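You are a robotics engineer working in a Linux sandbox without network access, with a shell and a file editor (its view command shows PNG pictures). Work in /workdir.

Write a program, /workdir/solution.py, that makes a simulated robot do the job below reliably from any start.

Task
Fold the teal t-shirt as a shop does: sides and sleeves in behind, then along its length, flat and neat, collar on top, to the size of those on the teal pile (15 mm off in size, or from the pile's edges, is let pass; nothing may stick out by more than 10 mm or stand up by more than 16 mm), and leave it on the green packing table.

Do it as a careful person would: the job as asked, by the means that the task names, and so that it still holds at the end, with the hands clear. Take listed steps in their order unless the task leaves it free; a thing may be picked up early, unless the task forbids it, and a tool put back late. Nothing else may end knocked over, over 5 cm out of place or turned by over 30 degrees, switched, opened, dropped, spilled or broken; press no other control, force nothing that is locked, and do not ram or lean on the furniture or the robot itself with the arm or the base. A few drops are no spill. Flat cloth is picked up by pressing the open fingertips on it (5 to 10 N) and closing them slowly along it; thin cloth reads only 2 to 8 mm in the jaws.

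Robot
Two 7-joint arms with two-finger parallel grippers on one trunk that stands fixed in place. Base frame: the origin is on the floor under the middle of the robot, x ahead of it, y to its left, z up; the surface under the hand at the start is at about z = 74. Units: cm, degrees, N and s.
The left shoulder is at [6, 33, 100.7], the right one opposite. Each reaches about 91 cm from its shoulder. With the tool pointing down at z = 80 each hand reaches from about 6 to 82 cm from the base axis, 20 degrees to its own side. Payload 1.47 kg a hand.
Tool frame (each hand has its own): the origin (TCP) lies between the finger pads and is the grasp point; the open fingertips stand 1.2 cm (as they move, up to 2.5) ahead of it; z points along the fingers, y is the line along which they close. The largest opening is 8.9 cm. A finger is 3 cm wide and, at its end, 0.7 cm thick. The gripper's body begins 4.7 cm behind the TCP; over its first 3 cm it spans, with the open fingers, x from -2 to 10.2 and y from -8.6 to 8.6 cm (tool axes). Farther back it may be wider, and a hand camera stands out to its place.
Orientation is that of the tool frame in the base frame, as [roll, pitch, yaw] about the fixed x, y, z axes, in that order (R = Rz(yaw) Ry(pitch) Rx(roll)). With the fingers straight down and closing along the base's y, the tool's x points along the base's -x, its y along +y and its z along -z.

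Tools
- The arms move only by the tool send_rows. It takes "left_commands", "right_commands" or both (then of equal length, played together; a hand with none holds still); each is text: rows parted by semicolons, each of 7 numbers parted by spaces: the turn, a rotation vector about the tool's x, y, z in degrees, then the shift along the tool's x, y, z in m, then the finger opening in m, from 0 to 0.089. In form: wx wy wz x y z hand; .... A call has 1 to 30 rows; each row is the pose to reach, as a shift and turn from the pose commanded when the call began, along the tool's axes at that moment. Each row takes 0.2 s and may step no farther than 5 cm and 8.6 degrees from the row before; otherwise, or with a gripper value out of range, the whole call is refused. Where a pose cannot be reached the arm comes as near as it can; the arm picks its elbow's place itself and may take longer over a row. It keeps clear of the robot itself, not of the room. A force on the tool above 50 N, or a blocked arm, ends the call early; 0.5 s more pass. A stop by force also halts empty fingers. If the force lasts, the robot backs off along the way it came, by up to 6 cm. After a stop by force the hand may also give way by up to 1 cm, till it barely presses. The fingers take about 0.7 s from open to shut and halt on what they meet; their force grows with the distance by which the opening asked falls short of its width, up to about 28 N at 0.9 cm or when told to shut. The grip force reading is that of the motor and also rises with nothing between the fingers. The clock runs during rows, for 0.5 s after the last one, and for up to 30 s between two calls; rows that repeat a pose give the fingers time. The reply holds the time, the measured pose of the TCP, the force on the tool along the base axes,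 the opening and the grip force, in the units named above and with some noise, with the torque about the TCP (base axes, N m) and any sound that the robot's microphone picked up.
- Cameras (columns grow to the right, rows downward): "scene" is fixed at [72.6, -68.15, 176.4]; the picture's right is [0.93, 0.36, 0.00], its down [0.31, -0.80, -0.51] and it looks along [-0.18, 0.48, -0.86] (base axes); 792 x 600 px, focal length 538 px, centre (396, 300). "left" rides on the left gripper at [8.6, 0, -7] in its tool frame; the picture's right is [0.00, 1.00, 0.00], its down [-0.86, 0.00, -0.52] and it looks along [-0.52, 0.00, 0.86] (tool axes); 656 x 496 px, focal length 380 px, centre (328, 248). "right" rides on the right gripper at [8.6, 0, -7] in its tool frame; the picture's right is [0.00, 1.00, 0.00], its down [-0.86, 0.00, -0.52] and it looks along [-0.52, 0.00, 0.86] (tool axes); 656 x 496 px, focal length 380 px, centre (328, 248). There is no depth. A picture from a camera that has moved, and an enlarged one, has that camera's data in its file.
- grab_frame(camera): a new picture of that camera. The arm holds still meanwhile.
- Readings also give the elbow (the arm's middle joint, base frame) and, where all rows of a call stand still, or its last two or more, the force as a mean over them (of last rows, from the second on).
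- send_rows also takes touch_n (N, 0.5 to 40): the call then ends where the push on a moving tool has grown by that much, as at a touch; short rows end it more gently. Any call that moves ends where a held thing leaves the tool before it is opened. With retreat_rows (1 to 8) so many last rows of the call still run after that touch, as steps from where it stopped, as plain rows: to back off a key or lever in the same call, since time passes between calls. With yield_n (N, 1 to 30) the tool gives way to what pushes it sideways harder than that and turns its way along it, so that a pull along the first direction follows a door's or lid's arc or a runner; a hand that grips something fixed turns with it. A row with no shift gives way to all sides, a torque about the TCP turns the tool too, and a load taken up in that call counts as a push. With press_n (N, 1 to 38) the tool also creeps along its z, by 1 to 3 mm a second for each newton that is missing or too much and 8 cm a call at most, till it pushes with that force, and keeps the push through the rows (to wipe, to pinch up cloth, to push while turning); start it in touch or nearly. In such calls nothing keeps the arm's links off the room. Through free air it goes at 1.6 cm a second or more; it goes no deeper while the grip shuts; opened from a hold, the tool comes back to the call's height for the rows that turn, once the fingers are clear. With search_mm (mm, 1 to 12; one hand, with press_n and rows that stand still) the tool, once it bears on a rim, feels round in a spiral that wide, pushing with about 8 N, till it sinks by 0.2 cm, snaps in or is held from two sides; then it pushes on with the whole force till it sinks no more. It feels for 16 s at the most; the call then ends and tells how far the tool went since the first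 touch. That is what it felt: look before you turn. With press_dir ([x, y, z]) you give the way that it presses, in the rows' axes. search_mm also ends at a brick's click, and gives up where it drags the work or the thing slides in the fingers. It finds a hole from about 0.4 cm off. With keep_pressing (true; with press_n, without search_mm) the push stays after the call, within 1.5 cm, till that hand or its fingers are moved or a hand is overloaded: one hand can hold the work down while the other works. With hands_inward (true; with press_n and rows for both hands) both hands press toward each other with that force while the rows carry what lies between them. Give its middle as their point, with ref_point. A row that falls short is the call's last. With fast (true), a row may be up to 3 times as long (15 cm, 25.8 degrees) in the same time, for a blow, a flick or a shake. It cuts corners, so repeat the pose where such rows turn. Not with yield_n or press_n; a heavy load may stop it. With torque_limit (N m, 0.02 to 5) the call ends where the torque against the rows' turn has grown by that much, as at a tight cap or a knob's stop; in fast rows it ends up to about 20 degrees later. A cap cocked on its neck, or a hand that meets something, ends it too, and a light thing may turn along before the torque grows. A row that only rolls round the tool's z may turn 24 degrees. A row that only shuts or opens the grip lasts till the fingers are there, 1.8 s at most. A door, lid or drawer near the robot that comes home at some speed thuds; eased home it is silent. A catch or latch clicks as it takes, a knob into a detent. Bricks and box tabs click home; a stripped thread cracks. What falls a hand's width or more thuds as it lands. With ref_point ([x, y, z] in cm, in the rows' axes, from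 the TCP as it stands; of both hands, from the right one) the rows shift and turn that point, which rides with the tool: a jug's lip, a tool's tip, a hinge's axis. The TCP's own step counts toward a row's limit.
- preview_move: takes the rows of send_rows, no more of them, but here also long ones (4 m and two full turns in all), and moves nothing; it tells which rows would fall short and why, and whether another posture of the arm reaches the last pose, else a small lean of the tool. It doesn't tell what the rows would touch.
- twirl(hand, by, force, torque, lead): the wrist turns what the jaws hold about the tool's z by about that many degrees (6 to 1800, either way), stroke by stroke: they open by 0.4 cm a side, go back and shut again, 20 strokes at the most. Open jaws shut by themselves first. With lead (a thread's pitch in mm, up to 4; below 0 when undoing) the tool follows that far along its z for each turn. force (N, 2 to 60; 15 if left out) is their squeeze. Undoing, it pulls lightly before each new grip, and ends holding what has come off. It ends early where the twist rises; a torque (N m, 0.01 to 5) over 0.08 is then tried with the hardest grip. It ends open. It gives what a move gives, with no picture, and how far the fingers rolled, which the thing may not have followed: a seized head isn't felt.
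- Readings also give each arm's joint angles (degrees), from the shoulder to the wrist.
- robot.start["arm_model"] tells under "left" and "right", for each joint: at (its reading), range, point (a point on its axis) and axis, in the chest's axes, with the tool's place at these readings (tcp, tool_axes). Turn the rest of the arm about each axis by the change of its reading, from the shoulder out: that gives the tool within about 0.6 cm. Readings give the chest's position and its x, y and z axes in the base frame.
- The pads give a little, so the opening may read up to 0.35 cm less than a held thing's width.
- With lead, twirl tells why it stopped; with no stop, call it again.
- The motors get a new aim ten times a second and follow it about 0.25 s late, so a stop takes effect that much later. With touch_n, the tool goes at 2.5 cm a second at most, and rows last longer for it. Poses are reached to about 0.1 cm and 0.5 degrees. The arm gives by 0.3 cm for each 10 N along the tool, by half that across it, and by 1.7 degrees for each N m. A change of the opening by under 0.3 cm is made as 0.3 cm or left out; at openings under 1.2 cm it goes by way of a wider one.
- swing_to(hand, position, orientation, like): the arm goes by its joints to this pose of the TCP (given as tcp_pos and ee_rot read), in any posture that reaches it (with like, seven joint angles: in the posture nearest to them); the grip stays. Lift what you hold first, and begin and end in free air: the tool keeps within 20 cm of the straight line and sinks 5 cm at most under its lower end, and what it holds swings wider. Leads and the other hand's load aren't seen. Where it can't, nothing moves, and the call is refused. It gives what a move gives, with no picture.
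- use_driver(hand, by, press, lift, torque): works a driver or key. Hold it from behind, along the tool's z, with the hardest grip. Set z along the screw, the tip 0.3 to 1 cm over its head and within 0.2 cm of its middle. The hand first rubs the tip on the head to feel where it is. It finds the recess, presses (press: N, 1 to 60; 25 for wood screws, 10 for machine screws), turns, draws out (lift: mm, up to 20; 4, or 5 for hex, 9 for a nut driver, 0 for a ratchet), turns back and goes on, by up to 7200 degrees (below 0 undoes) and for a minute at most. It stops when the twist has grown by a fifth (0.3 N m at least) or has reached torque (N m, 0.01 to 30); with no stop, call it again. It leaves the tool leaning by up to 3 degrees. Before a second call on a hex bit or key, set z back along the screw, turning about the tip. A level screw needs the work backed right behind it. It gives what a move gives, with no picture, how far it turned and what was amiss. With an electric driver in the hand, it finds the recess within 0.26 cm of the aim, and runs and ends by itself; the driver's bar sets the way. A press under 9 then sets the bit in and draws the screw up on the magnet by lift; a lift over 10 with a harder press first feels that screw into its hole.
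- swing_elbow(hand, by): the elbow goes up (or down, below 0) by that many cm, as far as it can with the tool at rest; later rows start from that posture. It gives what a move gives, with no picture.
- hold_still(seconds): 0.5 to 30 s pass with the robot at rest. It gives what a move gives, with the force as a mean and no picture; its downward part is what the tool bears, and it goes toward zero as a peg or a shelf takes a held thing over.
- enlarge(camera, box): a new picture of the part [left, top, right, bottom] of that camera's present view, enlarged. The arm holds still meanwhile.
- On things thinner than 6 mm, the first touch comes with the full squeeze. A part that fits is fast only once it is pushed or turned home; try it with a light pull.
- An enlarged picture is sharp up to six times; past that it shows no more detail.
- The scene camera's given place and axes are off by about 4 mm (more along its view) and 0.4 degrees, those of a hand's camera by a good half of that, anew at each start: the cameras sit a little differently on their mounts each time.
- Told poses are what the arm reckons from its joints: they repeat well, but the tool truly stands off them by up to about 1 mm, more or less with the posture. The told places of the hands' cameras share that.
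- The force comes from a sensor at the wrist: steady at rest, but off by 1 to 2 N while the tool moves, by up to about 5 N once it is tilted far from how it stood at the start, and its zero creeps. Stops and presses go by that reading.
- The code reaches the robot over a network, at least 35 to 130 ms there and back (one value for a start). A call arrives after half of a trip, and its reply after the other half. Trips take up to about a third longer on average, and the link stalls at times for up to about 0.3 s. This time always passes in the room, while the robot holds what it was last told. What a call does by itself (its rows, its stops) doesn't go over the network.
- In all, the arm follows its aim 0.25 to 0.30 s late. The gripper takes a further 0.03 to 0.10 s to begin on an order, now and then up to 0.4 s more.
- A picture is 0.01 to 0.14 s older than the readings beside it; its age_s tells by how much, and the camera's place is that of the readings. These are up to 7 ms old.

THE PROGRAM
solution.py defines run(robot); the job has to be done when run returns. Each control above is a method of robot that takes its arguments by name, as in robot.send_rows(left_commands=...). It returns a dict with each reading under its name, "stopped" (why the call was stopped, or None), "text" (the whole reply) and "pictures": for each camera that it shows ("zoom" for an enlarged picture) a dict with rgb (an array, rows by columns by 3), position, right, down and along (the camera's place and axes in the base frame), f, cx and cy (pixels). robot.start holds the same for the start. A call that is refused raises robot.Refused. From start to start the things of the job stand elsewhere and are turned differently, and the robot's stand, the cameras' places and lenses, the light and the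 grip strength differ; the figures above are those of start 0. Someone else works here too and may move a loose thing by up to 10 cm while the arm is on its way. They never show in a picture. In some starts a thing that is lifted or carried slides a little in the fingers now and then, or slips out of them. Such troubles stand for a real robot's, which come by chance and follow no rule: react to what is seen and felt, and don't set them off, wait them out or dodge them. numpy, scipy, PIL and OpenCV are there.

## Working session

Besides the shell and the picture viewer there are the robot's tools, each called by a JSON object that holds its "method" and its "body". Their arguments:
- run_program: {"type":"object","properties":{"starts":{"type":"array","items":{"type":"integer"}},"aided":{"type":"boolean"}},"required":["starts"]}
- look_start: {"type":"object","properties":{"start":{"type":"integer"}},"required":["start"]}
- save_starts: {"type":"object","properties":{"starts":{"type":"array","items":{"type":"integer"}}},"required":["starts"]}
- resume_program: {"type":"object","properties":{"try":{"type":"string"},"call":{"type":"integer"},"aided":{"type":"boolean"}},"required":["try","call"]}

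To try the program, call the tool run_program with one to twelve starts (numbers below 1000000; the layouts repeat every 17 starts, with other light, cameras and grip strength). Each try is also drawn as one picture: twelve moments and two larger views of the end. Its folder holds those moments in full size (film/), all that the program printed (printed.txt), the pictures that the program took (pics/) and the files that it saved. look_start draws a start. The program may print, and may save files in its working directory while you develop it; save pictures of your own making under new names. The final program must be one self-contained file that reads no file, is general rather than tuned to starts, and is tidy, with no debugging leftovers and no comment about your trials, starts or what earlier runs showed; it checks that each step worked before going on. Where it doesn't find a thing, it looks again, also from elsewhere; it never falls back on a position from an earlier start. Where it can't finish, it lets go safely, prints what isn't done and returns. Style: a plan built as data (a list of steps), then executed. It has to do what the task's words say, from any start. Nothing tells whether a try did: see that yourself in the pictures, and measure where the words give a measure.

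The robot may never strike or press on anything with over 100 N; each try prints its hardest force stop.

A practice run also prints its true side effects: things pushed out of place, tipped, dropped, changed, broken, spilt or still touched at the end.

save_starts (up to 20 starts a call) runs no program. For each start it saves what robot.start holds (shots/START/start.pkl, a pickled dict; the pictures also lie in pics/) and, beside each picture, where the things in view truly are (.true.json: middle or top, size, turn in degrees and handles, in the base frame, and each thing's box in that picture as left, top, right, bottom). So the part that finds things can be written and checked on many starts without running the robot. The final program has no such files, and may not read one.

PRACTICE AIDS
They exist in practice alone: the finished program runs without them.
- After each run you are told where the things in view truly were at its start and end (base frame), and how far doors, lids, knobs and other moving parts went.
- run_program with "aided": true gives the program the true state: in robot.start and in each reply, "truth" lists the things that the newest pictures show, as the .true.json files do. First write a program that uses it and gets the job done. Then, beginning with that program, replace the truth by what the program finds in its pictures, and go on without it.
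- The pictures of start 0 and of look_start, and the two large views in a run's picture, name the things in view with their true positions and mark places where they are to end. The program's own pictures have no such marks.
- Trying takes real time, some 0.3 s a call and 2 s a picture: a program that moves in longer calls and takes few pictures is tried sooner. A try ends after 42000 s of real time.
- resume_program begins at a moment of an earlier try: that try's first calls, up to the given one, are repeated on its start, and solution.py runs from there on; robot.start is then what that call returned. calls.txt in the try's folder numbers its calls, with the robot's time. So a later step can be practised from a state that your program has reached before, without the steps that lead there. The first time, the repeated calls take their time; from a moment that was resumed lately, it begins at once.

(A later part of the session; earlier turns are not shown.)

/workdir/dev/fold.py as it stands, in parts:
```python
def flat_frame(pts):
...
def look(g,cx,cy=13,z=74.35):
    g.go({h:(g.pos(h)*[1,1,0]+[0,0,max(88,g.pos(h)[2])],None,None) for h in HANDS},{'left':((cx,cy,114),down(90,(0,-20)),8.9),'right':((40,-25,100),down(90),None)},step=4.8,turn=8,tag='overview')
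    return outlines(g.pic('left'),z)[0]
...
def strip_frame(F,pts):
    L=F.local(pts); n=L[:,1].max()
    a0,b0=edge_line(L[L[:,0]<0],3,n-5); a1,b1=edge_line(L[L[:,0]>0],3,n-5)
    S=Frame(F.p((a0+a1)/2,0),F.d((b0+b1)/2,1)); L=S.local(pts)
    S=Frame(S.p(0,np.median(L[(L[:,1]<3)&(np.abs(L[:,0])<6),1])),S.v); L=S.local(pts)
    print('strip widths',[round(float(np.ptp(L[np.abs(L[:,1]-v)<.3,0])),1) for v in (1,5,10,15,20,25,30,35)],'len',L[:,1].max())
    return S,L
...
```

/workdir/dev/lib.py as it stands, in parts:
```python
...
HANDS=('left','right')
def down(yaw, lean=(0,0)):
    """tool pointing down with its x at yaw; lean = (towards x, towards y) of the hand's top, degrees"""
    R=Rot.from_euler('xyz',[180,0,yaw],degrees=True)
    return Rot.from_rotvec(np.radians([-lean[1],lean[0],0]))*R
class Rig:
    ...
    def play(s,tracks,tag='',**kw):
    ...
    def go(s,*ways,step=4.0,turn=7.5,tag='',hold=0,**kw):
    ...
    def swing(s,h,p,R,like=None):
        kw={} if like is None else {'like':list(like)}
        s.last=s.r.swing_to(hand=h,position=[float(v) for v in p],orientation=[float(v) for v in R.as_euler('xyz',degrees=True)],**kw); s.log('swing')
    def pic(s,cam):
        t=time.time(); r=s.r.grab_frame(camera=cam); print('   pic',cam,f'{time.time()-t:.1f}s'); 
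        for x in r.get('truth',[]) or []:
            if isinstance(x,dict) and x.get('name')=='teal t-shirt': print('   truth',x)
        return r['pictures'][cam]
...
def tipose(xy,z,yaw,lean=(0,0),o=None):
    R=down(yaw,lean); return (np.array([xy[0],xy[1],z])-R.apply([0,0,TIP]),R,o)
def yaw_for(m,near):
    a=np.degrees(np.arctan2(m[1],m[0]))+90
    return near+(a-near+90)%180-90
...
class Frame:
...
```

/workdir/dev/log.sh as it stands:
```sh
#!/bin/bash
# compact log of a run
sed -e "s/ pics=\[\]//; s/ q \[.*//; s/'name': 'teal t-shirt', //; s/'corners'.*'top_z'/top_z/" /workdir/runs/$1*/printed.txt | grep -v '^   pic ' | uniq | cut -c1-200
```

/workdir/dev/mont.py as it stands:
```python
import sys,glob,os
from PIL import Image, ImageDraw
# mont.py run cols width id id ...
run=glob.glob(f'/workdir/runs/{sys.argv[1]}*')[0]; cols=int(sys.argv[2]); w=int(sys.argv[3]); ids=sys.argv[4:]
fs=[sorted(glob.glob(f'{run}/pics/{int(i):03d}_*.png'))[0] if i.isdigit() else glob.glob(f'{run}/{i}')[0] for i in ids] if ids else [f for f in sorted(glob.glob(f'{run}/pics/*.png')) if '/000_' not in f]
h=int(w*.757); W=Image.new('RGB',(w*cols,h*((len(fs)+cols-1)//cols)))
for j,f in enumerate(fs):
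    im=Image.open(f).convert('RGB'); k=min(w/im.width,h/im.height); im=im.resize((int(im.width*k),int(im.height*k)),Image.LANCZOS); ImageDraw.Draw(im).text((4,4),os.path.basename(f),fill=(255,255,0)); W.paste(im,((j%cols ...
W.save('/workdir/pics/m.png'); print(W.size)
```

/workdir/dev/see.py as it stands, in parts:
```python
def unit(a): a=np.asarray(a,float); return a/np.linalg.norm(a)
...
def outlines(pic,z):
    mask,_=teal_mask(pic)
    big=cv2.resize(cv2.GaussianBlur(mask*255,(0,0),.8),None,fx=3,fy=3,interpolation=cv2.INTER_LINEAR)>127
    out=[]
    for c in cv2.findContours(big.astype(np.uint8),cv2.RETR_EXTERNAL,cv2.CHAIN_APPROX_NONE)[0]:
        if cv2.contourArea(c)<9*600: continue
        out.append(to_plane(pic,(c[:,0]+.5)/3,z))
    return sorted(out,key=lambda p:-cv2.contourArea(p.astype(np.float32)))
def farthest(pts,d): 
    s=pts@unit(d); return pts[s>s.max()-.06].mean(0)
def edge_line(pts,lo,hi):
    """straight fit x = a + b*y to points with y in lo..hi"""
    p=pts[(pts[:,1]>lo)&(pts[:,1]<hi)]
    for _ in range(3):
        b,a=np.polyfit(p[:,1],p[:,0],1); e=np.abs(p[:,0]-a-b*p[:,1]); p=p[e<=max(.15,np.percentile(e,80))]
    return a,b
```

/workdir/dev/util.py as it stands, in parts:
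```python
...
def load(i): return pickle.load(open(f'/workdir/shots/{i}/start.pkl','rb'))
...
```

View /workdir/start0/pics/000_scene.png

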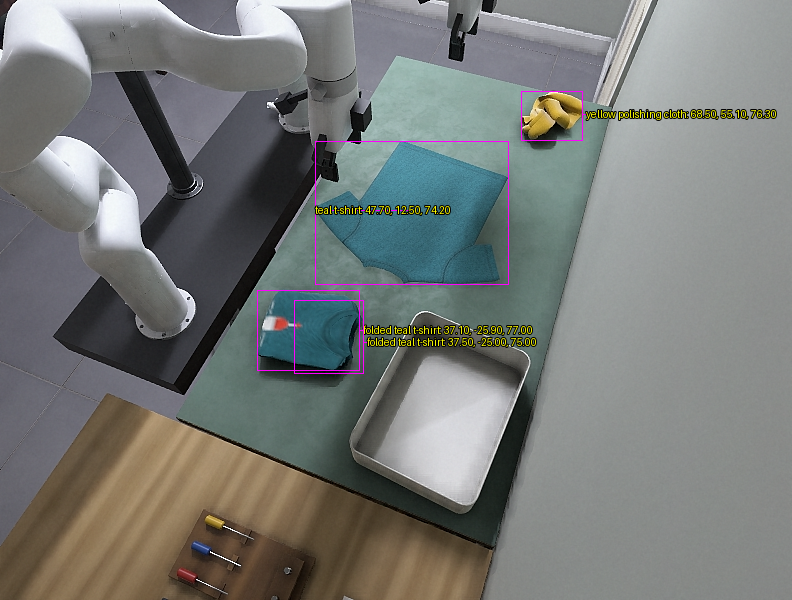

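View /workdir/pics/m.png

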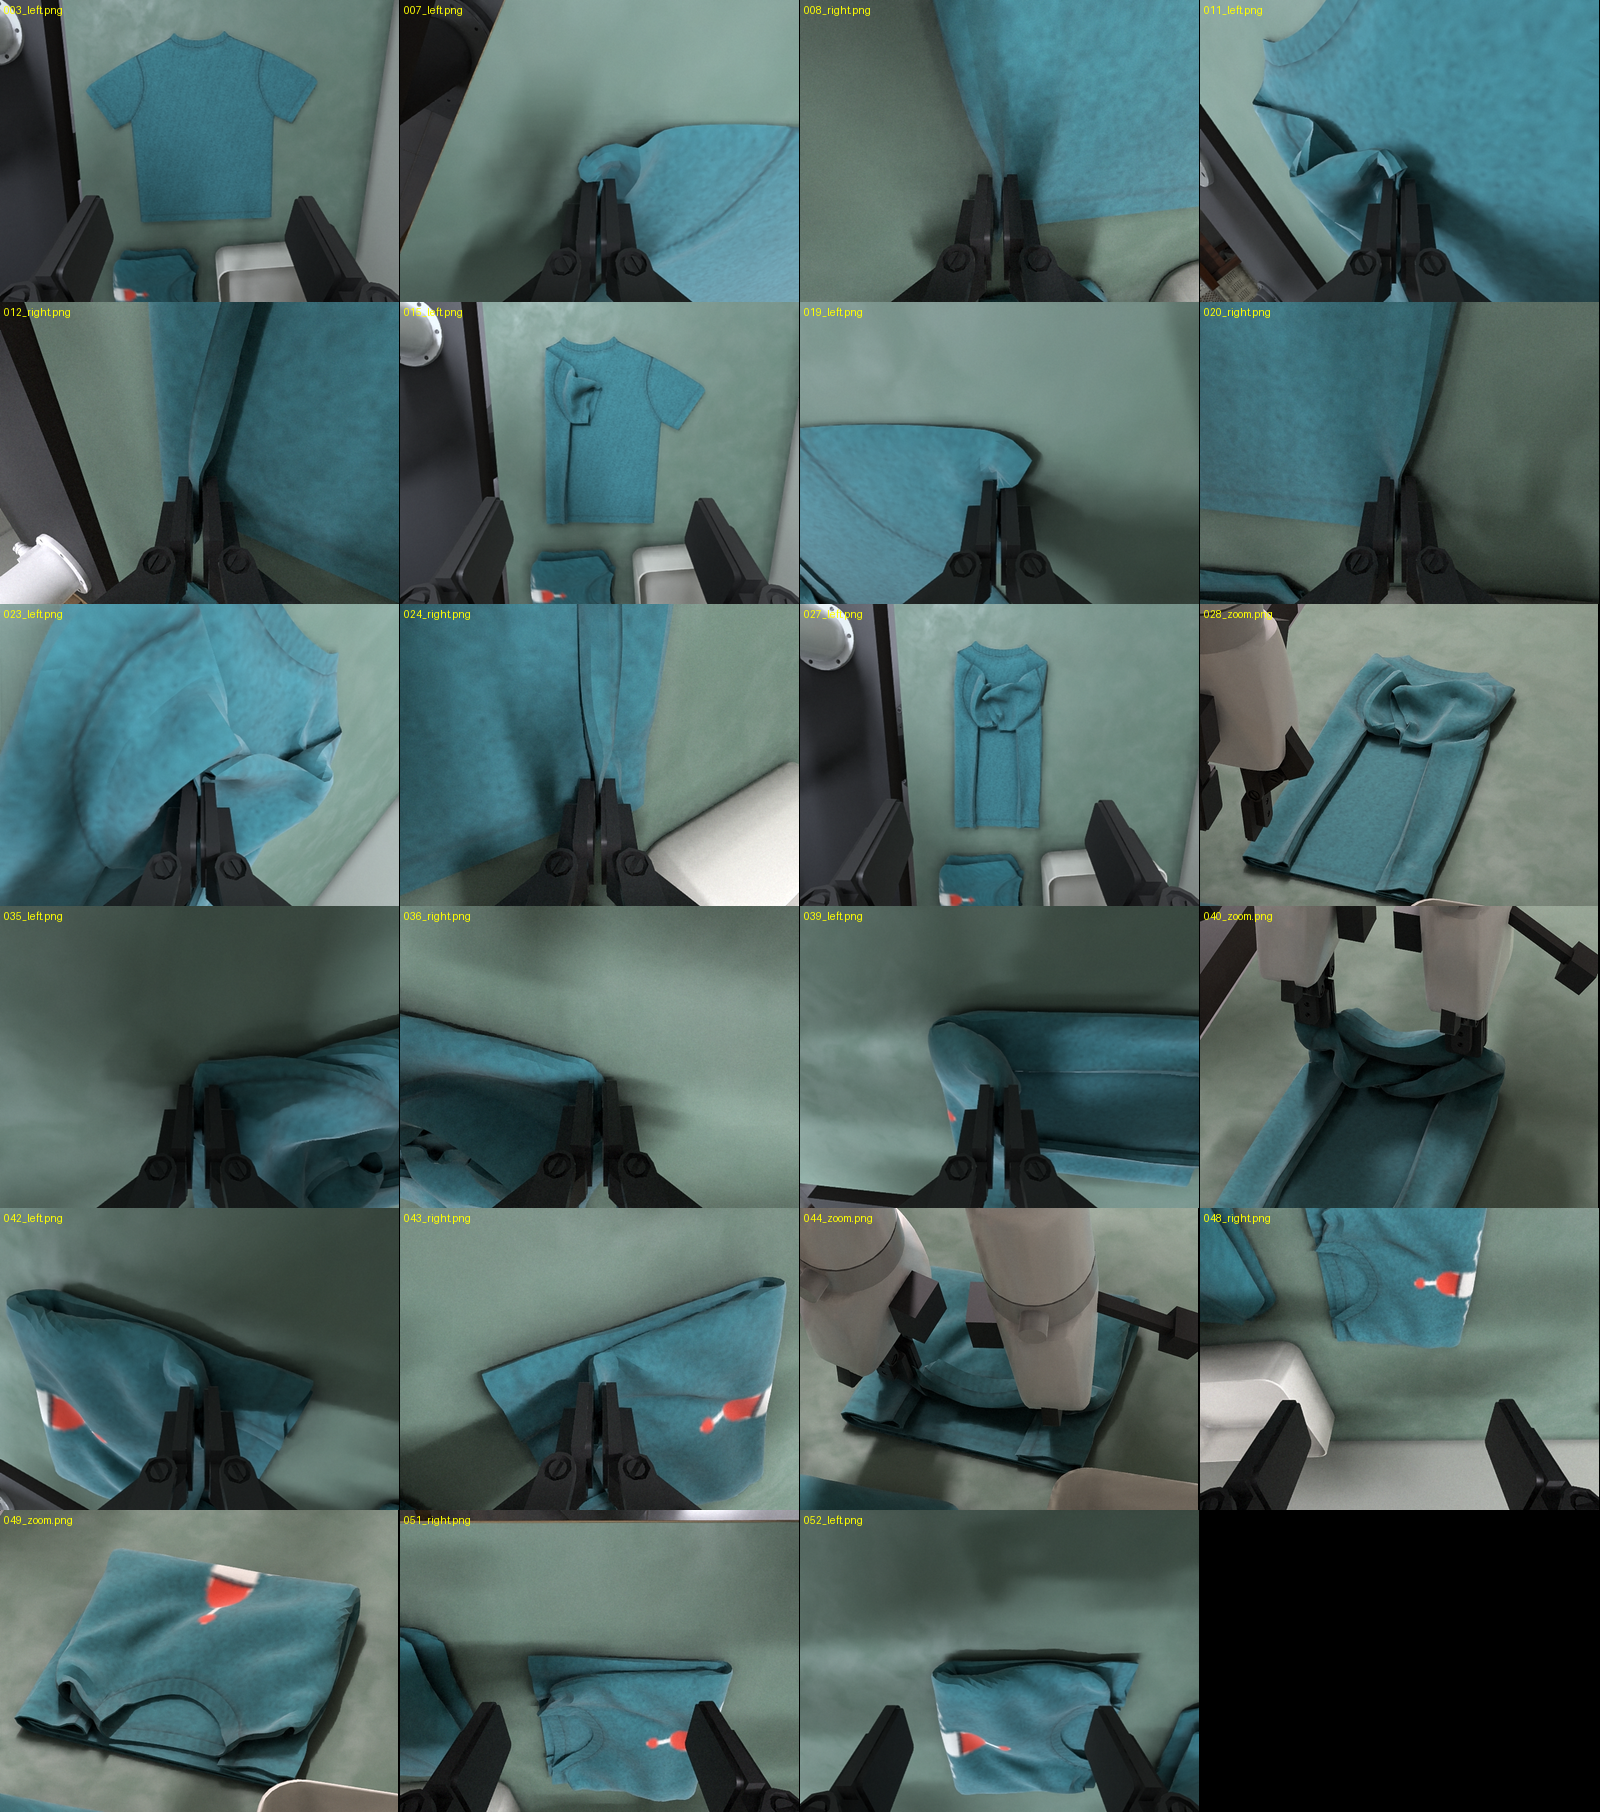

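```bash
cd /workdir; python3 dev/mont.py 004_start0 4 400; cat dev/e3.py; cat runs/004_start0/calls.txt | tr '\n' ';'; bash dev/log.sh 004 | head -120
```

```text
(1600, 906)
def run(robot):
    g=Rig(robot)
    t=[x for x in robot.start['truth'] if x['name']=='teal t-shirt'][0]
    c=t['own_corners']; F=Frame((np.array(c[0][:2])+c[1][:2])/2,np.array(t['neck'][:2])-(np.array(c[0][:2])+c[1][:2])/2)
    g.swing('right',(36,-8,100),down(90),like=[20,-20,0,120,0,80,-70])
    g.swing('left',(38,30,100),down(90),like=[0,0,0,110,0,70,90])
    G=Frame((41,32.5),(0,-1))
    side_fold(g,F,-1,G,lean_end=25)
    t=overview(g); c=t['own_corners']
    F=fit_frame([(15.05,0),(23.1,30.6),(0,38.5)],[c[1],c[2],t['neck']]); print(F.o,F.v)
    side_fold(g,F,1,zs=(74.4,74.8))
    t=overview(g)
    g.go({'left':((41,8,92),down(90),None)}); g.pic('left'); g.zoom((41,12,75),22)
1 2.5 s swing_to;2 4.7 s swing_to;3 7.0 s send_rows;4 9.4 s send_rows;5 16.3 s send_rows;6 16.4 s grab_frame;7 16.4 s grab_frame;8 21.6 s send_rows;9 21.6 s grab_frame;10 21.7 s grab_frame;11 23.9 s send_rows;12 27.2 s send_rows;13 27.3 s grab_frame;14 29.5 s send_rows;15 31.8 s send_rows;16 38.8 s send_rows;17 38.8 s grab_frame;18 38.9 s grab_frame;19 42.5 s send_rows;20 42.5 s grab_frame;21 42.6 s grab_frame;22 45.5 s send_rows;23 48.9 s send_rows;24 48.9 s grab_frame;25 50.7 s send_rows;26 50.8 s grab_frame;27 50.8 s enlarge;[swing] t=2.5 real=1 stop=None
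     left [47.84, 36.03, 105.1] [180.0, 0.1, 180.0] F [0.0, 0.0, -0.1] gap 8.88 gf 0.1
     right [36.01, -8.0, 100.0] [-179.9, -0.2, 90.1] F [-0.1, 0.0, 0.1] gap 8.88 gf 0.1
[swing] t=4.7 real=3 stop=None
     left [38.0, 30.0, 99.98] [179.8, 0.0, 89.9] F [0.1, 0.1, 0.0] gap 8.88 gf 0.0
     right [36.0, -7.98, 100.0] [-179.9, -0.2, 90.2] F [-0.2, 0.1, 0.2] gap 8.88 gf 0.1
[above] t=7.0 real=4 stop=None
     left [35.91, 32.06, 86.58] [-179.9, -0.2, 85.2] F [-0.1, 0.2, -0.2] gap 3.03 gf 0.0
     right [26.77, 7.15, 86.46] [179.8, -0.2, 54.8] F [-0.3, 0.0, 0.1] gap 3.0 gf 0.1
[down] t=9.4 real=11 stop=None
     left [36.03, 32.07, 76.96] [-179.7, 0.0, 85.1] F [-0.1, 0.1, 0.1] gap 3.0 gf 0.1
     right [26.56, 7.1, 77.01] [-179.9, 0.3, 55.1] F [-0.1, 0.2, 0.1] gap 3.0 gf 0.1
[pinch] t=16.3 real=87 stop=None
     left [37.48, 31.99, 76.7] [179.9, 0.0, 85.1] F [-2.3, 0.4, 7.0] gap 0.51 gf 3.9
     right [27.68, 6.72, 76.76] [-179.9, -0.4, 55.0] F [-1.2, 0.5, 7.0] gap 0.51 gf 6.2
   truth {'centre': [47.7, 12.6, 74.2], top_z: 75.5, 'own_corners': [[37.5, 34.0, 74.1], [64.4, 31.7, 74.3], [69.6, 0.4, 74.2], [25.5, 4.5, 75.5]], 'lies_open': 1.0, 'neck': [45.9, -5.2, 74.2]}
[fold] t=21.6 real=134 stop=None
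     left [34.91, 30.51, 77.43] [-155.0, 0.2, 89.9] F [0.2, -0.2, 0.4] gap 0.48 gf 4.0
     right [42.28, 4.38, 77.3] [-154.9, 0.4, 120.3] F [0.4, 0.7, 1.2] gap 0.48 gf 4.7
   truth {'centre': [43.3, 12.3, 74.5], top_z: 76.5, 'own_corners': [[33.7, 32.5, 75.2], [55.6, 32.9, 74.3], [63.9, 2.4, 74.3], [43.3, 1.4, 75.9]], 'lies_open': 0.8, 'neck': [40.9, -5.6, 74.2]}
[release] t=23.9 real=149 stop=None
     left [40.93, 30.5, 82.3] [-155.2, 0.2, 89.9] F [-0.1, -0.1, -0.3] gap 3.03 gf 0.0
     right [47.57, 7.54, 82.13] [-154.9, -0.1, 119.9] F [0.2, 0.4, -0.6] gap 2.97 gf 0.1
[overview] t=27.2 real=151 stop=None
     left [43.21, 13.98, 111.96] [-179.8, -20.2, 90.1] F [0.2, 0.3, -0.1] gap 8.88 gf 0.0
     right [43.02, -24.84, 100.08] [-179.8, 0.0, 89.8] F [-0.2, 0.2, 0.0] gap 2.97 gf 0.0
   truth {'centre': [43.5, 12.5, 74.4], top_z: 76.1, 'own_corners': [[36.0, 32.3, 75.7], [55.6, 32.9, 74.3], [63.9, 2.4, 74.3], [45.8, 3.2, 75.0]], 'lies_open': 0.8, 'neck': [40.9, -5.6, 74.2]}
[40.57556625 32.83616327] [ 0.007589  -0.9999712]
[above] t=29.5 real=153 stop=None
     left [53.87, 30.85, 86.57] [179.8, 0.0, 90.2] F [0.3, -0.2, 0.6] gap 2.97 gf 0.0
     right [61.37, 5.36, 86.69] [179.8, 0.3, 120.6] F [0.2, 0.0, 1.6] gap 2.97 gf 0.0
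[down] t=31.8 real=161 stop=None
     left [53.84, 30.9, 76.99] [-179.9, 0.1, 90.8] F [-0.1, 0.0, 0.1] gap 2.97 gf 0.1
     right [61.04, 5.34, 76.88] [-179.9, -0.2, 120.6] F [0.3, 0.4, 0.5] gap 2.97 gf 0.3
[pinch] t=38.8 real=239 stop=None
     left [52.55, 30.92, 76.72] [179.6, 0.0, 90.3] F [-1.7, 0.8, 7.5] gap 0.27 gf 27.9
     right [60.42, 4.84, 76.73] [179.5, 0.0, 120.2] F [1.3, 0.9, 6.6] gap 0.48 gf 6.9
   truth {'centre': [43.7, 12.5, 74.4], top_z: 76.1, 'own_corners': [[36.1, 32.3, 75.7], [53.6, 32.6, 74.5], [62.9, 1.9, 74.2], [46.2, 3.3, 75.0]], 'lies_open': 0.77, 'neck': [41.4, -5.5, 74.2]}
   truth {'centre': [43.7, 12.5, 74.4], top_z: 76.1, 'own_corners': [[36.1, 32.3, 75.7], [53.6, 32.6, 74.5], [62.9, 1.9, 74.3], [46.2, 3.3, 75.0]], 'lies_open': 0.77, 'neck': [41.4, -5.5, 74.2]}
[fold] t=42.5 real=276 stop=None
     left [47.57, 30.93, 77.59] [-179.5, 0.0, 90.3] F [-0.7, 0.3, 2.1] gap 0.27 gf 27.6
     right [40.13, 4.12, 77.89] [-179.8, 0.6, 60.8] F [-0.3, 0.3, 1.3] gap 0.45 gf 6.3
   truth {'centre': [41.1, 12.5, 74.7], top_z: 76.6, 'own_corners': [[36.1, 32.3, 75.7], [48.7, 32.5, 75.4], [38.8, 0.6, 75.6], [46.2, 3.2, 74.7]], 'lies_open': 0.54, 'neck': [41.5, -5.5, 74.2]}
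   truth {'centre': [41.1, 12.5, 74.7], top_z: 76.6, 'own_corners': [[36.1, 32.3, 75.7], [48.7, 32.5, 75.4], [38.8, 0.5, 75.6], [46.2, 3.2, 74.7]], 'lies_open': 0.54, 'neck': [41.5, -5.5, 74.2]}
[release] t=45.5 real=297 stop=None
     left [41.63, 30.81, 81.88] [-180.0, -0.1, 90.8] F [0.0, 0.2, -0.1] gap 3.03 gf 0.0
     right [35.21, 7.28, 82.13] [-180.0, -0.2, 60.2] F [-0.2, 0.2, 0.1] gap 2.97 gf 0.0
[overview] t=48.9 real=299 stop=None
     left [42.92, 14.02, 112.03] [180.0, -20.1, 90.0] F [0.2, 0.2, -0.3] gap 8.88 gf 0.1
     right [42.92, -24.86, 100.1] [-179.7, 0.0, 89.9] F [-0.2, 0.2, 0.5] gap 2.97 gf 0.0
   truth {'centre': [40.8, 12.5, 74.7], top_z: 76.4, 'own_corners': [[36.0, 32.3, 75.7], [45.2, 32.5, 76.3], [35.6, 3.0, 76.0], [46.2, 3.2, 74.7]], 'lies_open': 0.54, 'neck': [41.5, -5.5, 74.2]}
[] t=50.7 real=300 stop=None
     left [40.98, 7.91, 92.0] [-179.9, 0.0, 90.0] F [0.1, 0.0, -0.1] gap 8.88 gf 0.0
     right [42.92, -24.85, 100.11] [-179.7, -0.1, 89.9] F [0.3, -0.3, -0.1] gap 2.97 gf 0.1
   truth {'centre': [40.8, 12.5, 74.7], top_z: 76.4, 'own_corners': [[36.0, 32.3, 75.7], [45.2, 32.5, 76.3], [35.6, 3.0, 76.0], [46.2, 3.2, 74.7]], 'lies_open': 0.54, 'neck': [41.5, -5.5, 74.2]}
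```

View /workdir/pics/m.png

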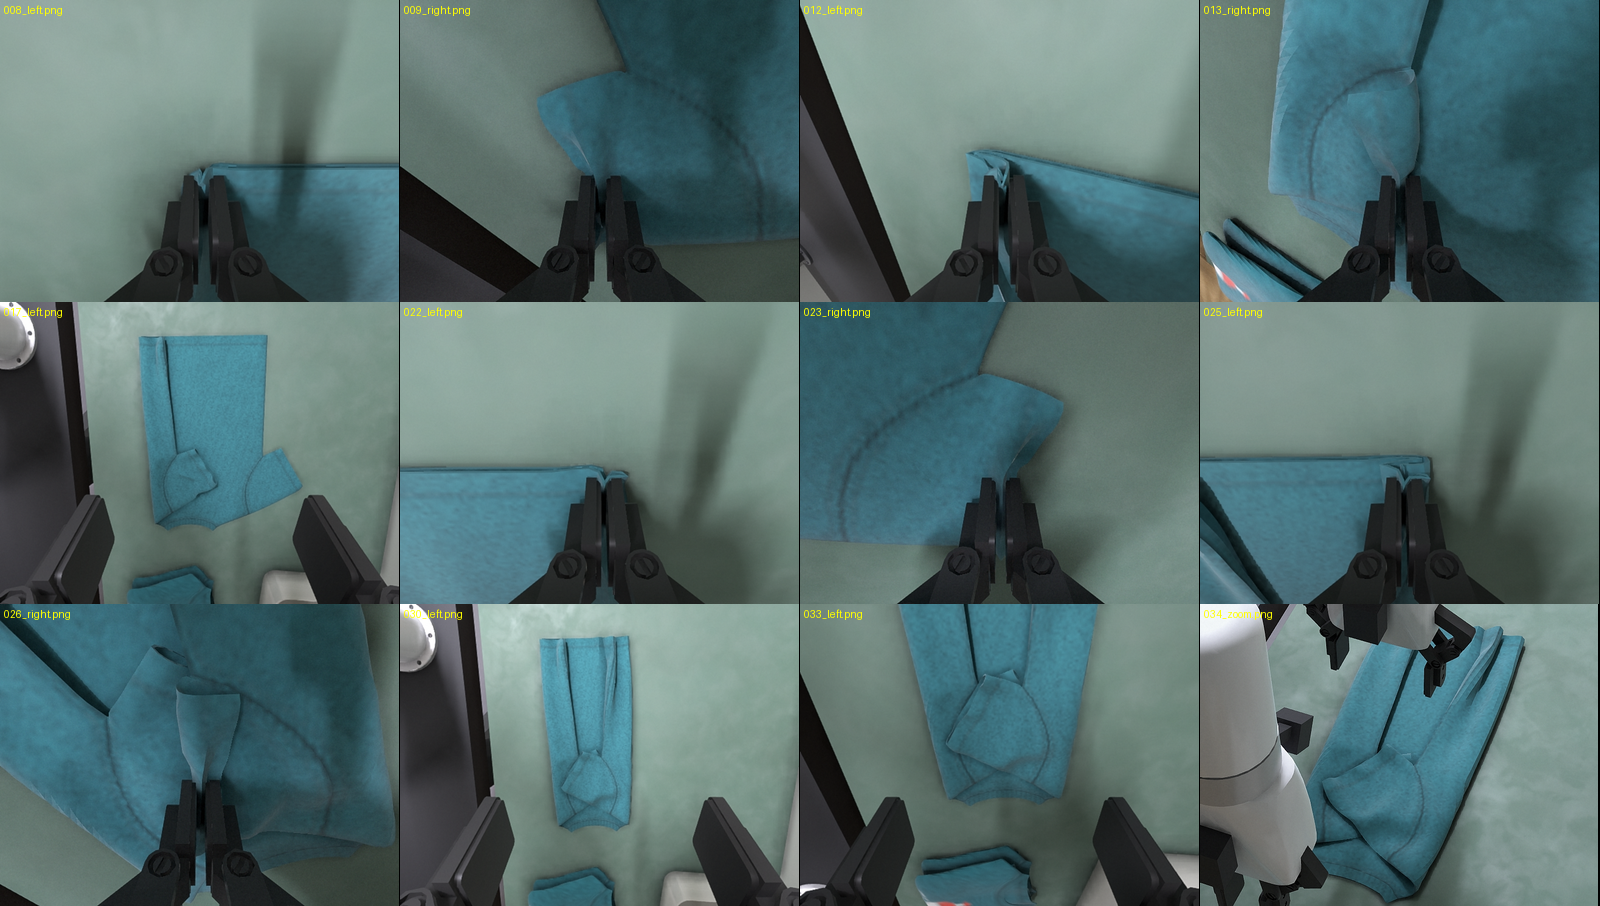

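```bash
cd /workdir; grep -n "right \[6[01]" runs/004_start0/printed.txt | cut -c1-200; echo; tail -12 runs/006_start0/printed.txt | cut -c1-220; cat dev/kin.py; python3 - <<'E'
import sys; sys.path.insert(0,'dev')
from util import *
for i in range(17):
    s=load(i); print(i,s['left_tcp_pos'],s['right_tcp_pos'],s['left_joint angles'],s['right_joint angles'])
E
```

```text
37:     right [61.37, 5.36, 86.69] [179.8, 0.3, 120.6] F [0.2, 0.0, 1.6] gap 2.97 gf 0.0 q [17.5, 50.8, 30.2, 63.8, -24.7, 71.1, -74.4]
40:     right [61.04, 5.34, 76.88] [-179.9, -0.2, 120.6] F [0.3, 0.4, 0.5] gap 2.97 gf 0.3 q [17.5, 57.2, 27.9, 68.9, -26.7, 60.2, -73.0]
43:     right [60.42, 4.84, 76.73] [179.5, 0.0, 120.2] F [1.3, 0.9, 6.6] gap 0.48 gf 6.9 q [16.4, 55.1, 27.9, 73.4, -27.1, 57.4, -71.8]

  File "solution.py", line 185, in pinch2
    g.play({h:[at(h,o,z,c) for o,c in zip(os_,cmd)] for h in P},'pinch',press_n=7)
    ~~~~~~^^^^^^^^^^^^^^^^^^^^^^^^^^^^^^^^^^^^^^^^^^^^^^^^^^^^^^^^^^^^^^^^^^^^^^^^
  File "solution.py", line 25, in play
    s.last=s.r.send_rows(**{h+'_commands':s.rows(h,t[i:i+m]) for h,t in tracks.items()},**kw)
           ~~~~~~~~~~~~~^^^^^^^^^^^^^^^^^^^^^^^^^^^^^^^^^^^^^^^^^^^^^^^^^^^^^^^^^^^^^^^^^^^^^
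    return self._answer()
           ~~~~~~~~~~~~^^
Refused: row 1 steps farther than a row can; nothing moved
import pickle, numpy as np
from scipy.spatial.transform import Rotation as Rot
from scipy.optimize import least_squares
S=pickle.load(open('/workdir/shots/0/start.pkl','rb')); M=S['arm_model']; C=np.array(S['chest position'])
def rod(a,t):
    K=np.array([[0,-a[2],a[1]],[a[2],0,-a[0]],[-a[1],a[0],0]]); return np.eye(3)+np.sin(t)*K+(1-np.cos(t))*K@K
def fk(h,q):
    m=M[h]; R=np.eye(3); t=np.zeros(3); pts=[];ax=[]
    for i in range(7):
        p=np.array(m['point'][i]); a=np.array(m['axis'][i]); a=a/np.linalg.norm(a)
        pts.append(R@p+t+C); ax.append(R@a)
        Ri=rod(a,np.radians(q[i]-m['at'][i])); t=R@(p-Ri@p)+t; R=R@Ri
    return R@np.array(m['tcp'])+t+C, R@np.array(m['tool_axes']).T, np.array(pts),np.array(ax)
def ik(h,p,R,q0,w=.002):
    lo,hi=np.array(M[h]['range']).T
    def f(q):
        P,Q,_,_=fk(h,q); return np.r_[P-p,Rot.from_matrix(Q@R.as_matrix().T).as_rotvec(degrees=True)*.5,w*(q-q0)]
    r=least_squares(f,np.clip(q0,lo+1,hi-1),bounds=(lo,hi)); return r.x,np.linalg.norm(r.fun[:6])
0 [47.84, 36.03, 105.1] [38.63, -6.4, 107.76] [-52.6, -16.4, 42.4, 115.3, 11.3, 77.2, 166.1] [37.5, -11.2, 1.5, 110.7, 0.3, 80.5, -141.0]
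1 [42.07, 41.42, 104.04] [46.02, -5.02, 97.3] [-31.4, -21.9, 15.3, 125.7, 5.8, 75.7, 161.4] [24.7, 3.4, 10.5, 112.0, -0.7, 64.7, -144.5]
2 [45.19, 46.75, 99.33] [45.62, -8.0, 102.98] [-25.8, -11.3, 6.1, 124.6, 1.3, 66.7, 159.7] [28.1, -2.0, 4.0, 108.8, 0.1, 73.2, -147.8]
3 [45.2, 40.83, 106.26] [46.22, -2.16, 106.51] [-70.4, -25.1, 48.0, 116.3, 18.6, 81.7, 151.8] [28.7, 5.5, 9.3, 94.3, -0.9, 80.2, -141.9]
4 [46.4, 47.56, 105.26] [45.73, -6.76, 100.07] [-75.1, -15.7, 48.8, 113.1, 12.0, 77.6, 150.0] [27.9, 0.1, 5.5, 111.2, 0.0, 68.8, -146.6]
5 [46.39, 45.24, 101.75] [45.68, -7.43, 103.69] [-68.4, -16.0, 46.2, 119.7, 12.2, 71.9, 152.9] [27.5, -1.4, 5.2, 106.9, 0.1, 74.5, -147.3]
6 [42.18, 33.79, 108.01] [39.05, -2.84, 106.74] [69.8, -42.1, -48.4, 118.6, -30.1, 92.0, -151.2] [36.5, -6.3, 5.5, 107.3, 0.6, 78.9, -138.2]
7 [36.34, 28.6, 108.02] [50.09, 0.25, 99.84] [66.4, -46.9, -36.9, 126.9, -26.0, 93.2, -142.4] [20.3, 15.7, 19.4, 92.8, -5.4, 72.4, -139.3]
8 [42.27, 32.56, 101.45] [57.23, -3.41, 99.09] [-57.9, -35.4, 46.8, 129.7, 25.4, 77.6, 157.3] [6.3, 26.3, 31.2, 81.9, -13.7, 75.6, -141.7]
9 [38.84, 36.62, 106.3] [46.25, -2.41, 107.33] [-42.2, -33.4, 26.7, 127.8, 14.5, 83.0, 158.8] [28.2, 5.4, 9.6, 93.2, -0.9, 81.5, -142.0]
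10 [36.55, 28.51, 107.96] [51.72, -9.19, 104.82] [70.7, -48.6, -38.9, 126.3, -28.3, 94.6, -139.7] [5.0, 7.7, 24.4, 95.1, -3.3, 77.9, -150.1]
11 [45.0, 28.76, 97.89] [38.35, -8.03, 107.06] [-64.2, -34.3, 59.4, 129.1, 30.6, 72.6, 160.2] [43.9, -13.8, -5.5, 114.4, -1.3, 79.3, -141.1]
12 [46.74, 46.5, 107.71] [46.29, -1.0, 105.27] [-76.3, -16.2, 50.1, 109.0, 12.5, 81.8, 150.9] [25.6, 7.0, 13.9, 94.6, -1.8, 78.5, -140.2]
13 [42.87, 41.54, 104.34] [46.26, 0.27, 99.95] [-73.8, -32.4, 47.6, 122.9, 23.6, 81.0, 145.0] [29.6, 9.2, 10.8, 100.6, -1.8, 70.4, -139.2]
14 [37.2, 27.53, 107.43] [49.66, -2.48, 101.41] [74.1, -48.4, -40.8, 126.1, -29.3, 93.8, -137.8] [14.0, 11.6, 23.3, 96.0, -4.8, 73.4, -141.6]
15 [46.27, 44.27, 104.49] [46.12, -4.08, 97.29] [-65.4, -16.9, 43.6, 116.2, 11.8, 76.6, 154.1] [20.6, 4.7, 15.7, 110.6, -1.4, 64.8, -143.2]
16 [46.23, 44.38, 97.35] [45.81, -6.55, 103.83] [-85.4, -23.6, 62.3, 125.6, 22.6, 67.5, 145.7] [28.4, -0.3, 5.1, 105.5, 0.0, 74.7, -146.5]
```

```bash
cd /workdir; cat > dev/fold2.py <<'E'
TABLE=74.0
RIGHT_Q=[20,-20,0,120,0,80,-70]; LEFT_Q=[20,0,0,110,0,70,110]
def layout_of(robot):
    K=[[47.84,36.03],[42.07,41.42],[45.19,46.75],[45.2,40.83],[46.4,47.56],[46.39,45.24],[42.18,33.79],[36.34,28.6],[42.27,32.56],[38.84,36.62],[36.55,28.51],[45.0,28.76],[46.74,46.5],[42.87,41.54],[37.2,27.53],[46.27,44.27],[46.23,44.38]]
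    return int(np.argmin(np.linalg.norm(np.array(K)-robot.start['left_tcp_pos'][:2],axis=1)))
def marks2(F,pts,side,hv=2.):
    L=F.local(pts)*[side,1]
    hem=farthest(L,(1,-1)); a,b=edge_line(L[L[:,0]>hem[0]-2],1,6); hem=np.array([a+hv*b,hem[1]+hv])
    tip=farthest(L,(1,.3)); arm=L[L[:,0]>(tip[0]+2*hem[0])/3]; low=farthest(arm,(.26,-1))
    t=unit(tip-low); m=np.array([-t[1],t[0]])
    s=(arm-low)@t/np.linalg.norm(tip-low); e=arm[(s>.45)&(s<.75)&((arm-low)@m<1.5)]
    print('marks',hem,tip,low,m,e.mean(0))
    return {'hem':(hem,np.array([-1.,0])),'cuff':(e.mean(0),m)}
def pinch3(g,P,M,near,op,z=74.4,lean=None,pics=True):
    lean=lean or {h:0 for h in P}
    at=lambda h,o,z,c:tipose(P[h]-M[h]*o/2,z,yaw_for(M[h],near[h]),-lean[h]*M[h],c)
    g.go({h:at(h,op[h],82,op[h]) for h in P},step=4.8,turn=8,tag='above')
    g.go({h:at(h,op[h],z+2,op[h]) for h in P},{**{h:at(h,op[h],z-.1,op[h]) for h in P},'n':2},step=4.8,turn=8,tag='down')
    tr={}
    for h in P:
        o=op[h]; mid=list(np.linspace(o,1.3,4))[1:]
        os_=[o+.1,o+.05,o,o]+mid+[.7,.4]; cmd=[o,o,o,o]+mid+[0,0]
        tr[h]=[at(h,a,z-.1,c) for a,c in zip(os_,cmd)]
    g.play(tr,'pinch',press_n=7)
    if pics: g.pic('left'); g.pic('right')
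def side_fold3(g,F,pts,side,line,V,goal=None,zs={'hem':74.4,'cuff':74.4}):
    marks=marks2(F,pts,side,V['hem'].get('hv',2.))
    part={'left':'hem','right':'cuff'} if F.v[1]<0 else {'left':'cuff','right':'hem'}
    sg=np.array([side,1.]); Q={h:V[part[h]] for h in HANDS}
    M={h:marks[part[h]][1] for h in HANDS}; P={h:marks[part[h]][0]+(Q[h]['open']+Q[h]['lap'])*M[h] for h in HANDS}
    pinch3(g,{h:F.p(*P[h]*sg) for h in HANDS},{h:F.d(*M[h]*sg) for h in HANDS},{h:90 for h in HANDS},{h:Q[h]['open'] for h in HANDS})
    G=goal or F; ways=[]
    def way(h,Fr,p,m,z,lean,o=None):
        d=Fr.d(*m*sg); return tipose(Fr.p(*p*sg),z,yaw_for(d,90),lean*d,o)
    l0=20 if goal else 0
    ways.append({h:way(h,F,P[h]-.2*M[h],M[h],75.3,0) for h in HANDS})
    if goal: ways.append({**{h:way(h,G,P[h]-.2*M[h],M[h],75.3,l0) for h in HANDS},'n':7})
    g.go(*ways,tag='lift'); ways=[]
    end={}
    for t in np.linspace(0,1,13)[1:]:
        w={}
        for h in HANDS:
            q=Q[h]; a=np.pi*t; s=(1-np.cos(a))/2; fl=line(P[h][1]); r=P[h][0]-fl
            u1=2*fl+q['bend']-P[h][0]
            ang=np.arctan2(M[h][1],-M[h][0])*(1-2*s); m=np.array([-np.cos(ang),np.sin(ang)])
            p=np.array([P[h][0]+(u1-P[h][0])*s,P[h][1]])-.2*m
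            z1=zs[part[h]]+q['z1']
            z=75.2+(z1-75.2)*t+np.sin(a)*max(2.3,.75*r)
            w[h]=way(h,G,p,m,z,l0+(q['lean']-l0)*t); end[h]=(p,m,z1)
        ways.append(w)
    g.go(*ways,tag='fold'); g.pic('left'); g.pic('right')
    ways=[]
    for i in range(len(Q['left']['rel'])):
        w={}
        for h in HANDS:
            d,dz,o=Q[h]['rel'][i]; w[h]=way(h,G,end[h][0]+d*end[h][1],end[h][1],end[h][2]+dz,Q[h]['lean'],o)
        ways.append(w)
    g.go(*ways,tag='release')
def survey(g,c,h=108):
    for dx in (-5,5):
        g.go({'left':((c[0]+dx,c[1],h),down(90,(0,-25)),8.9)},step=4.8,turn=8,tag='survey')
        g.r.enlarge(camera='left',box=[328-dx*9-165,90,328-dx*9+165,340])
def report(G,pts,side,tag):
    L=G.local(pts)*[side,1]; v0=np.median(L[L[:,1]<L[:,1].min()+.8,1])
    f=lambda v,s:(L[np.abs(L[:,1]-v0-v)<.3,0]*s).max()
    print(tag,'v0',round(v0,1),'edge',[round(float(f(v,1)),1) for v in (1,5,10,15,20,25,30,33,36)],'other',[round(float(f(v,-1)),1) for v in (1,5,10,15,20,25,30,33,36)],'neck',round(L[:,1].max()-v0,1))
E
cat > dev/e6.py <<'E'
WIPE0=((.7,0,0),(1.4,0,2.0),(2.1,-.2,3.),(3,-.3,3.),(4,-.3,3.),(5,-.3,3),(5.7,1,3),(6,4,3))
WIPE25=((.7,.3,0),(1.4,.63,2.0),(2.1,.43,3.),(3,.33,3.),(4,.33,3.),(5,.33,3),(5.7,1.6,3),(6,4.6,3))
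OPEN30=((.3,.2,0),(.9,.6,2.0),(1.5,.9,3.),(2.,1.2,3.6),(2.5,1.5,4),(3,2.,4),(3.5,3.5,4),(4,6,4))
SHORT0=((.4,0,0),(1.,0,2.0),(1.6,0,3.),(2.4,0,4.),(3.2,0,4.),(4,0,4),(4.4,1.5,4),(4.5,5,4))
LOW25=((.7,.3,0),(1.4,.63,2.0),(2.1,.5,3.),(2.8,.2,3.),(3.5,0,3.),(4.2,0,3),(4.6,1.6,3),(5,4.6,3))
CUFF0=dict(open=3.,lap=.35,bend=1.9,z1=1.,lean=0,rel=WIPE0)
CUFF25=dict(open=3.,lap=.35,bend=1.9,z1=1.,lean=25,rel=WIPE25)
VAR={0:dict(cuff=CUFF25,hem=dict(open=3.,lap=-.3,bend=1.,z1=1.,lean=25,rel=LOW25)),
     2:dict(cuff=CUFF0,hem=dict(open=2.2,lap=-.3,bend=1.,z1=1.,lean=30,rel=OPEN30)),
     4:dict(cuff=CUFF25,hem=dict(open=2.2,lap=-.3,bend=1.,z1=.9,lean=0,rel=SHORT0)),
     8:dict(cuff=CUFF0,hem=dict(open=3.,lap=.35,bend=1.6,z1=1.,lean=25,rel=WIPE25,hv=4.))}
def run(robot):
    g=Rig(robot); W=17.8; k=layout_of(robot); V=VAR[k]; print('layout',k,V)
    g.swing('right',(40,-25,100),down(90),like=RIGHT_Q)
    g.swing('left',(47,13,114),down(90,(0,-20)),like=LEFT_Q)
    pts=outlines(g.pic('left'),74.35)[0]; F=flat_frame(pts); print(F.o,F.v)
    c=F.p(0,20); v=np.array([0,np.sign(F.v[1])]); G=Frame(np.array([41,c[1]])-20*v,v)
    side_fold3(g,F,pts,-1,lambda v:W/2,V,G)
    pts=look(g,43); L=G.local(pts); a,b=edge_line(L[L[:,0]<-3],3,34); print('near edge',a,b); report(G,pts,-1,'NEAR')
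    g.swing('right',(50,-10,96),down(90),like=[20,10,10,100,0,70,-70])
    side_fold3(g,G,pts,1,lambda v:a+b*v+W,V,zs={'hem':74.4,'cuff':74.8})
    pts=look(g,41,z=74.6); report(G,pts,1,'FAR'); S,L=strip_frame(G,pts)
    survey(g,S.p(0,20))
    p=S.p(0,0); g.go({'left':((p[0],p[1]+5,86),down(90,(0,30)),8.9)},step=4.8,turn=8); g.pic('left')
E
cat dev/lib.py dev/see.py dev/fold.py dev/fold2.py dev/e6.py > solution.py
```

```text
(no output)
```

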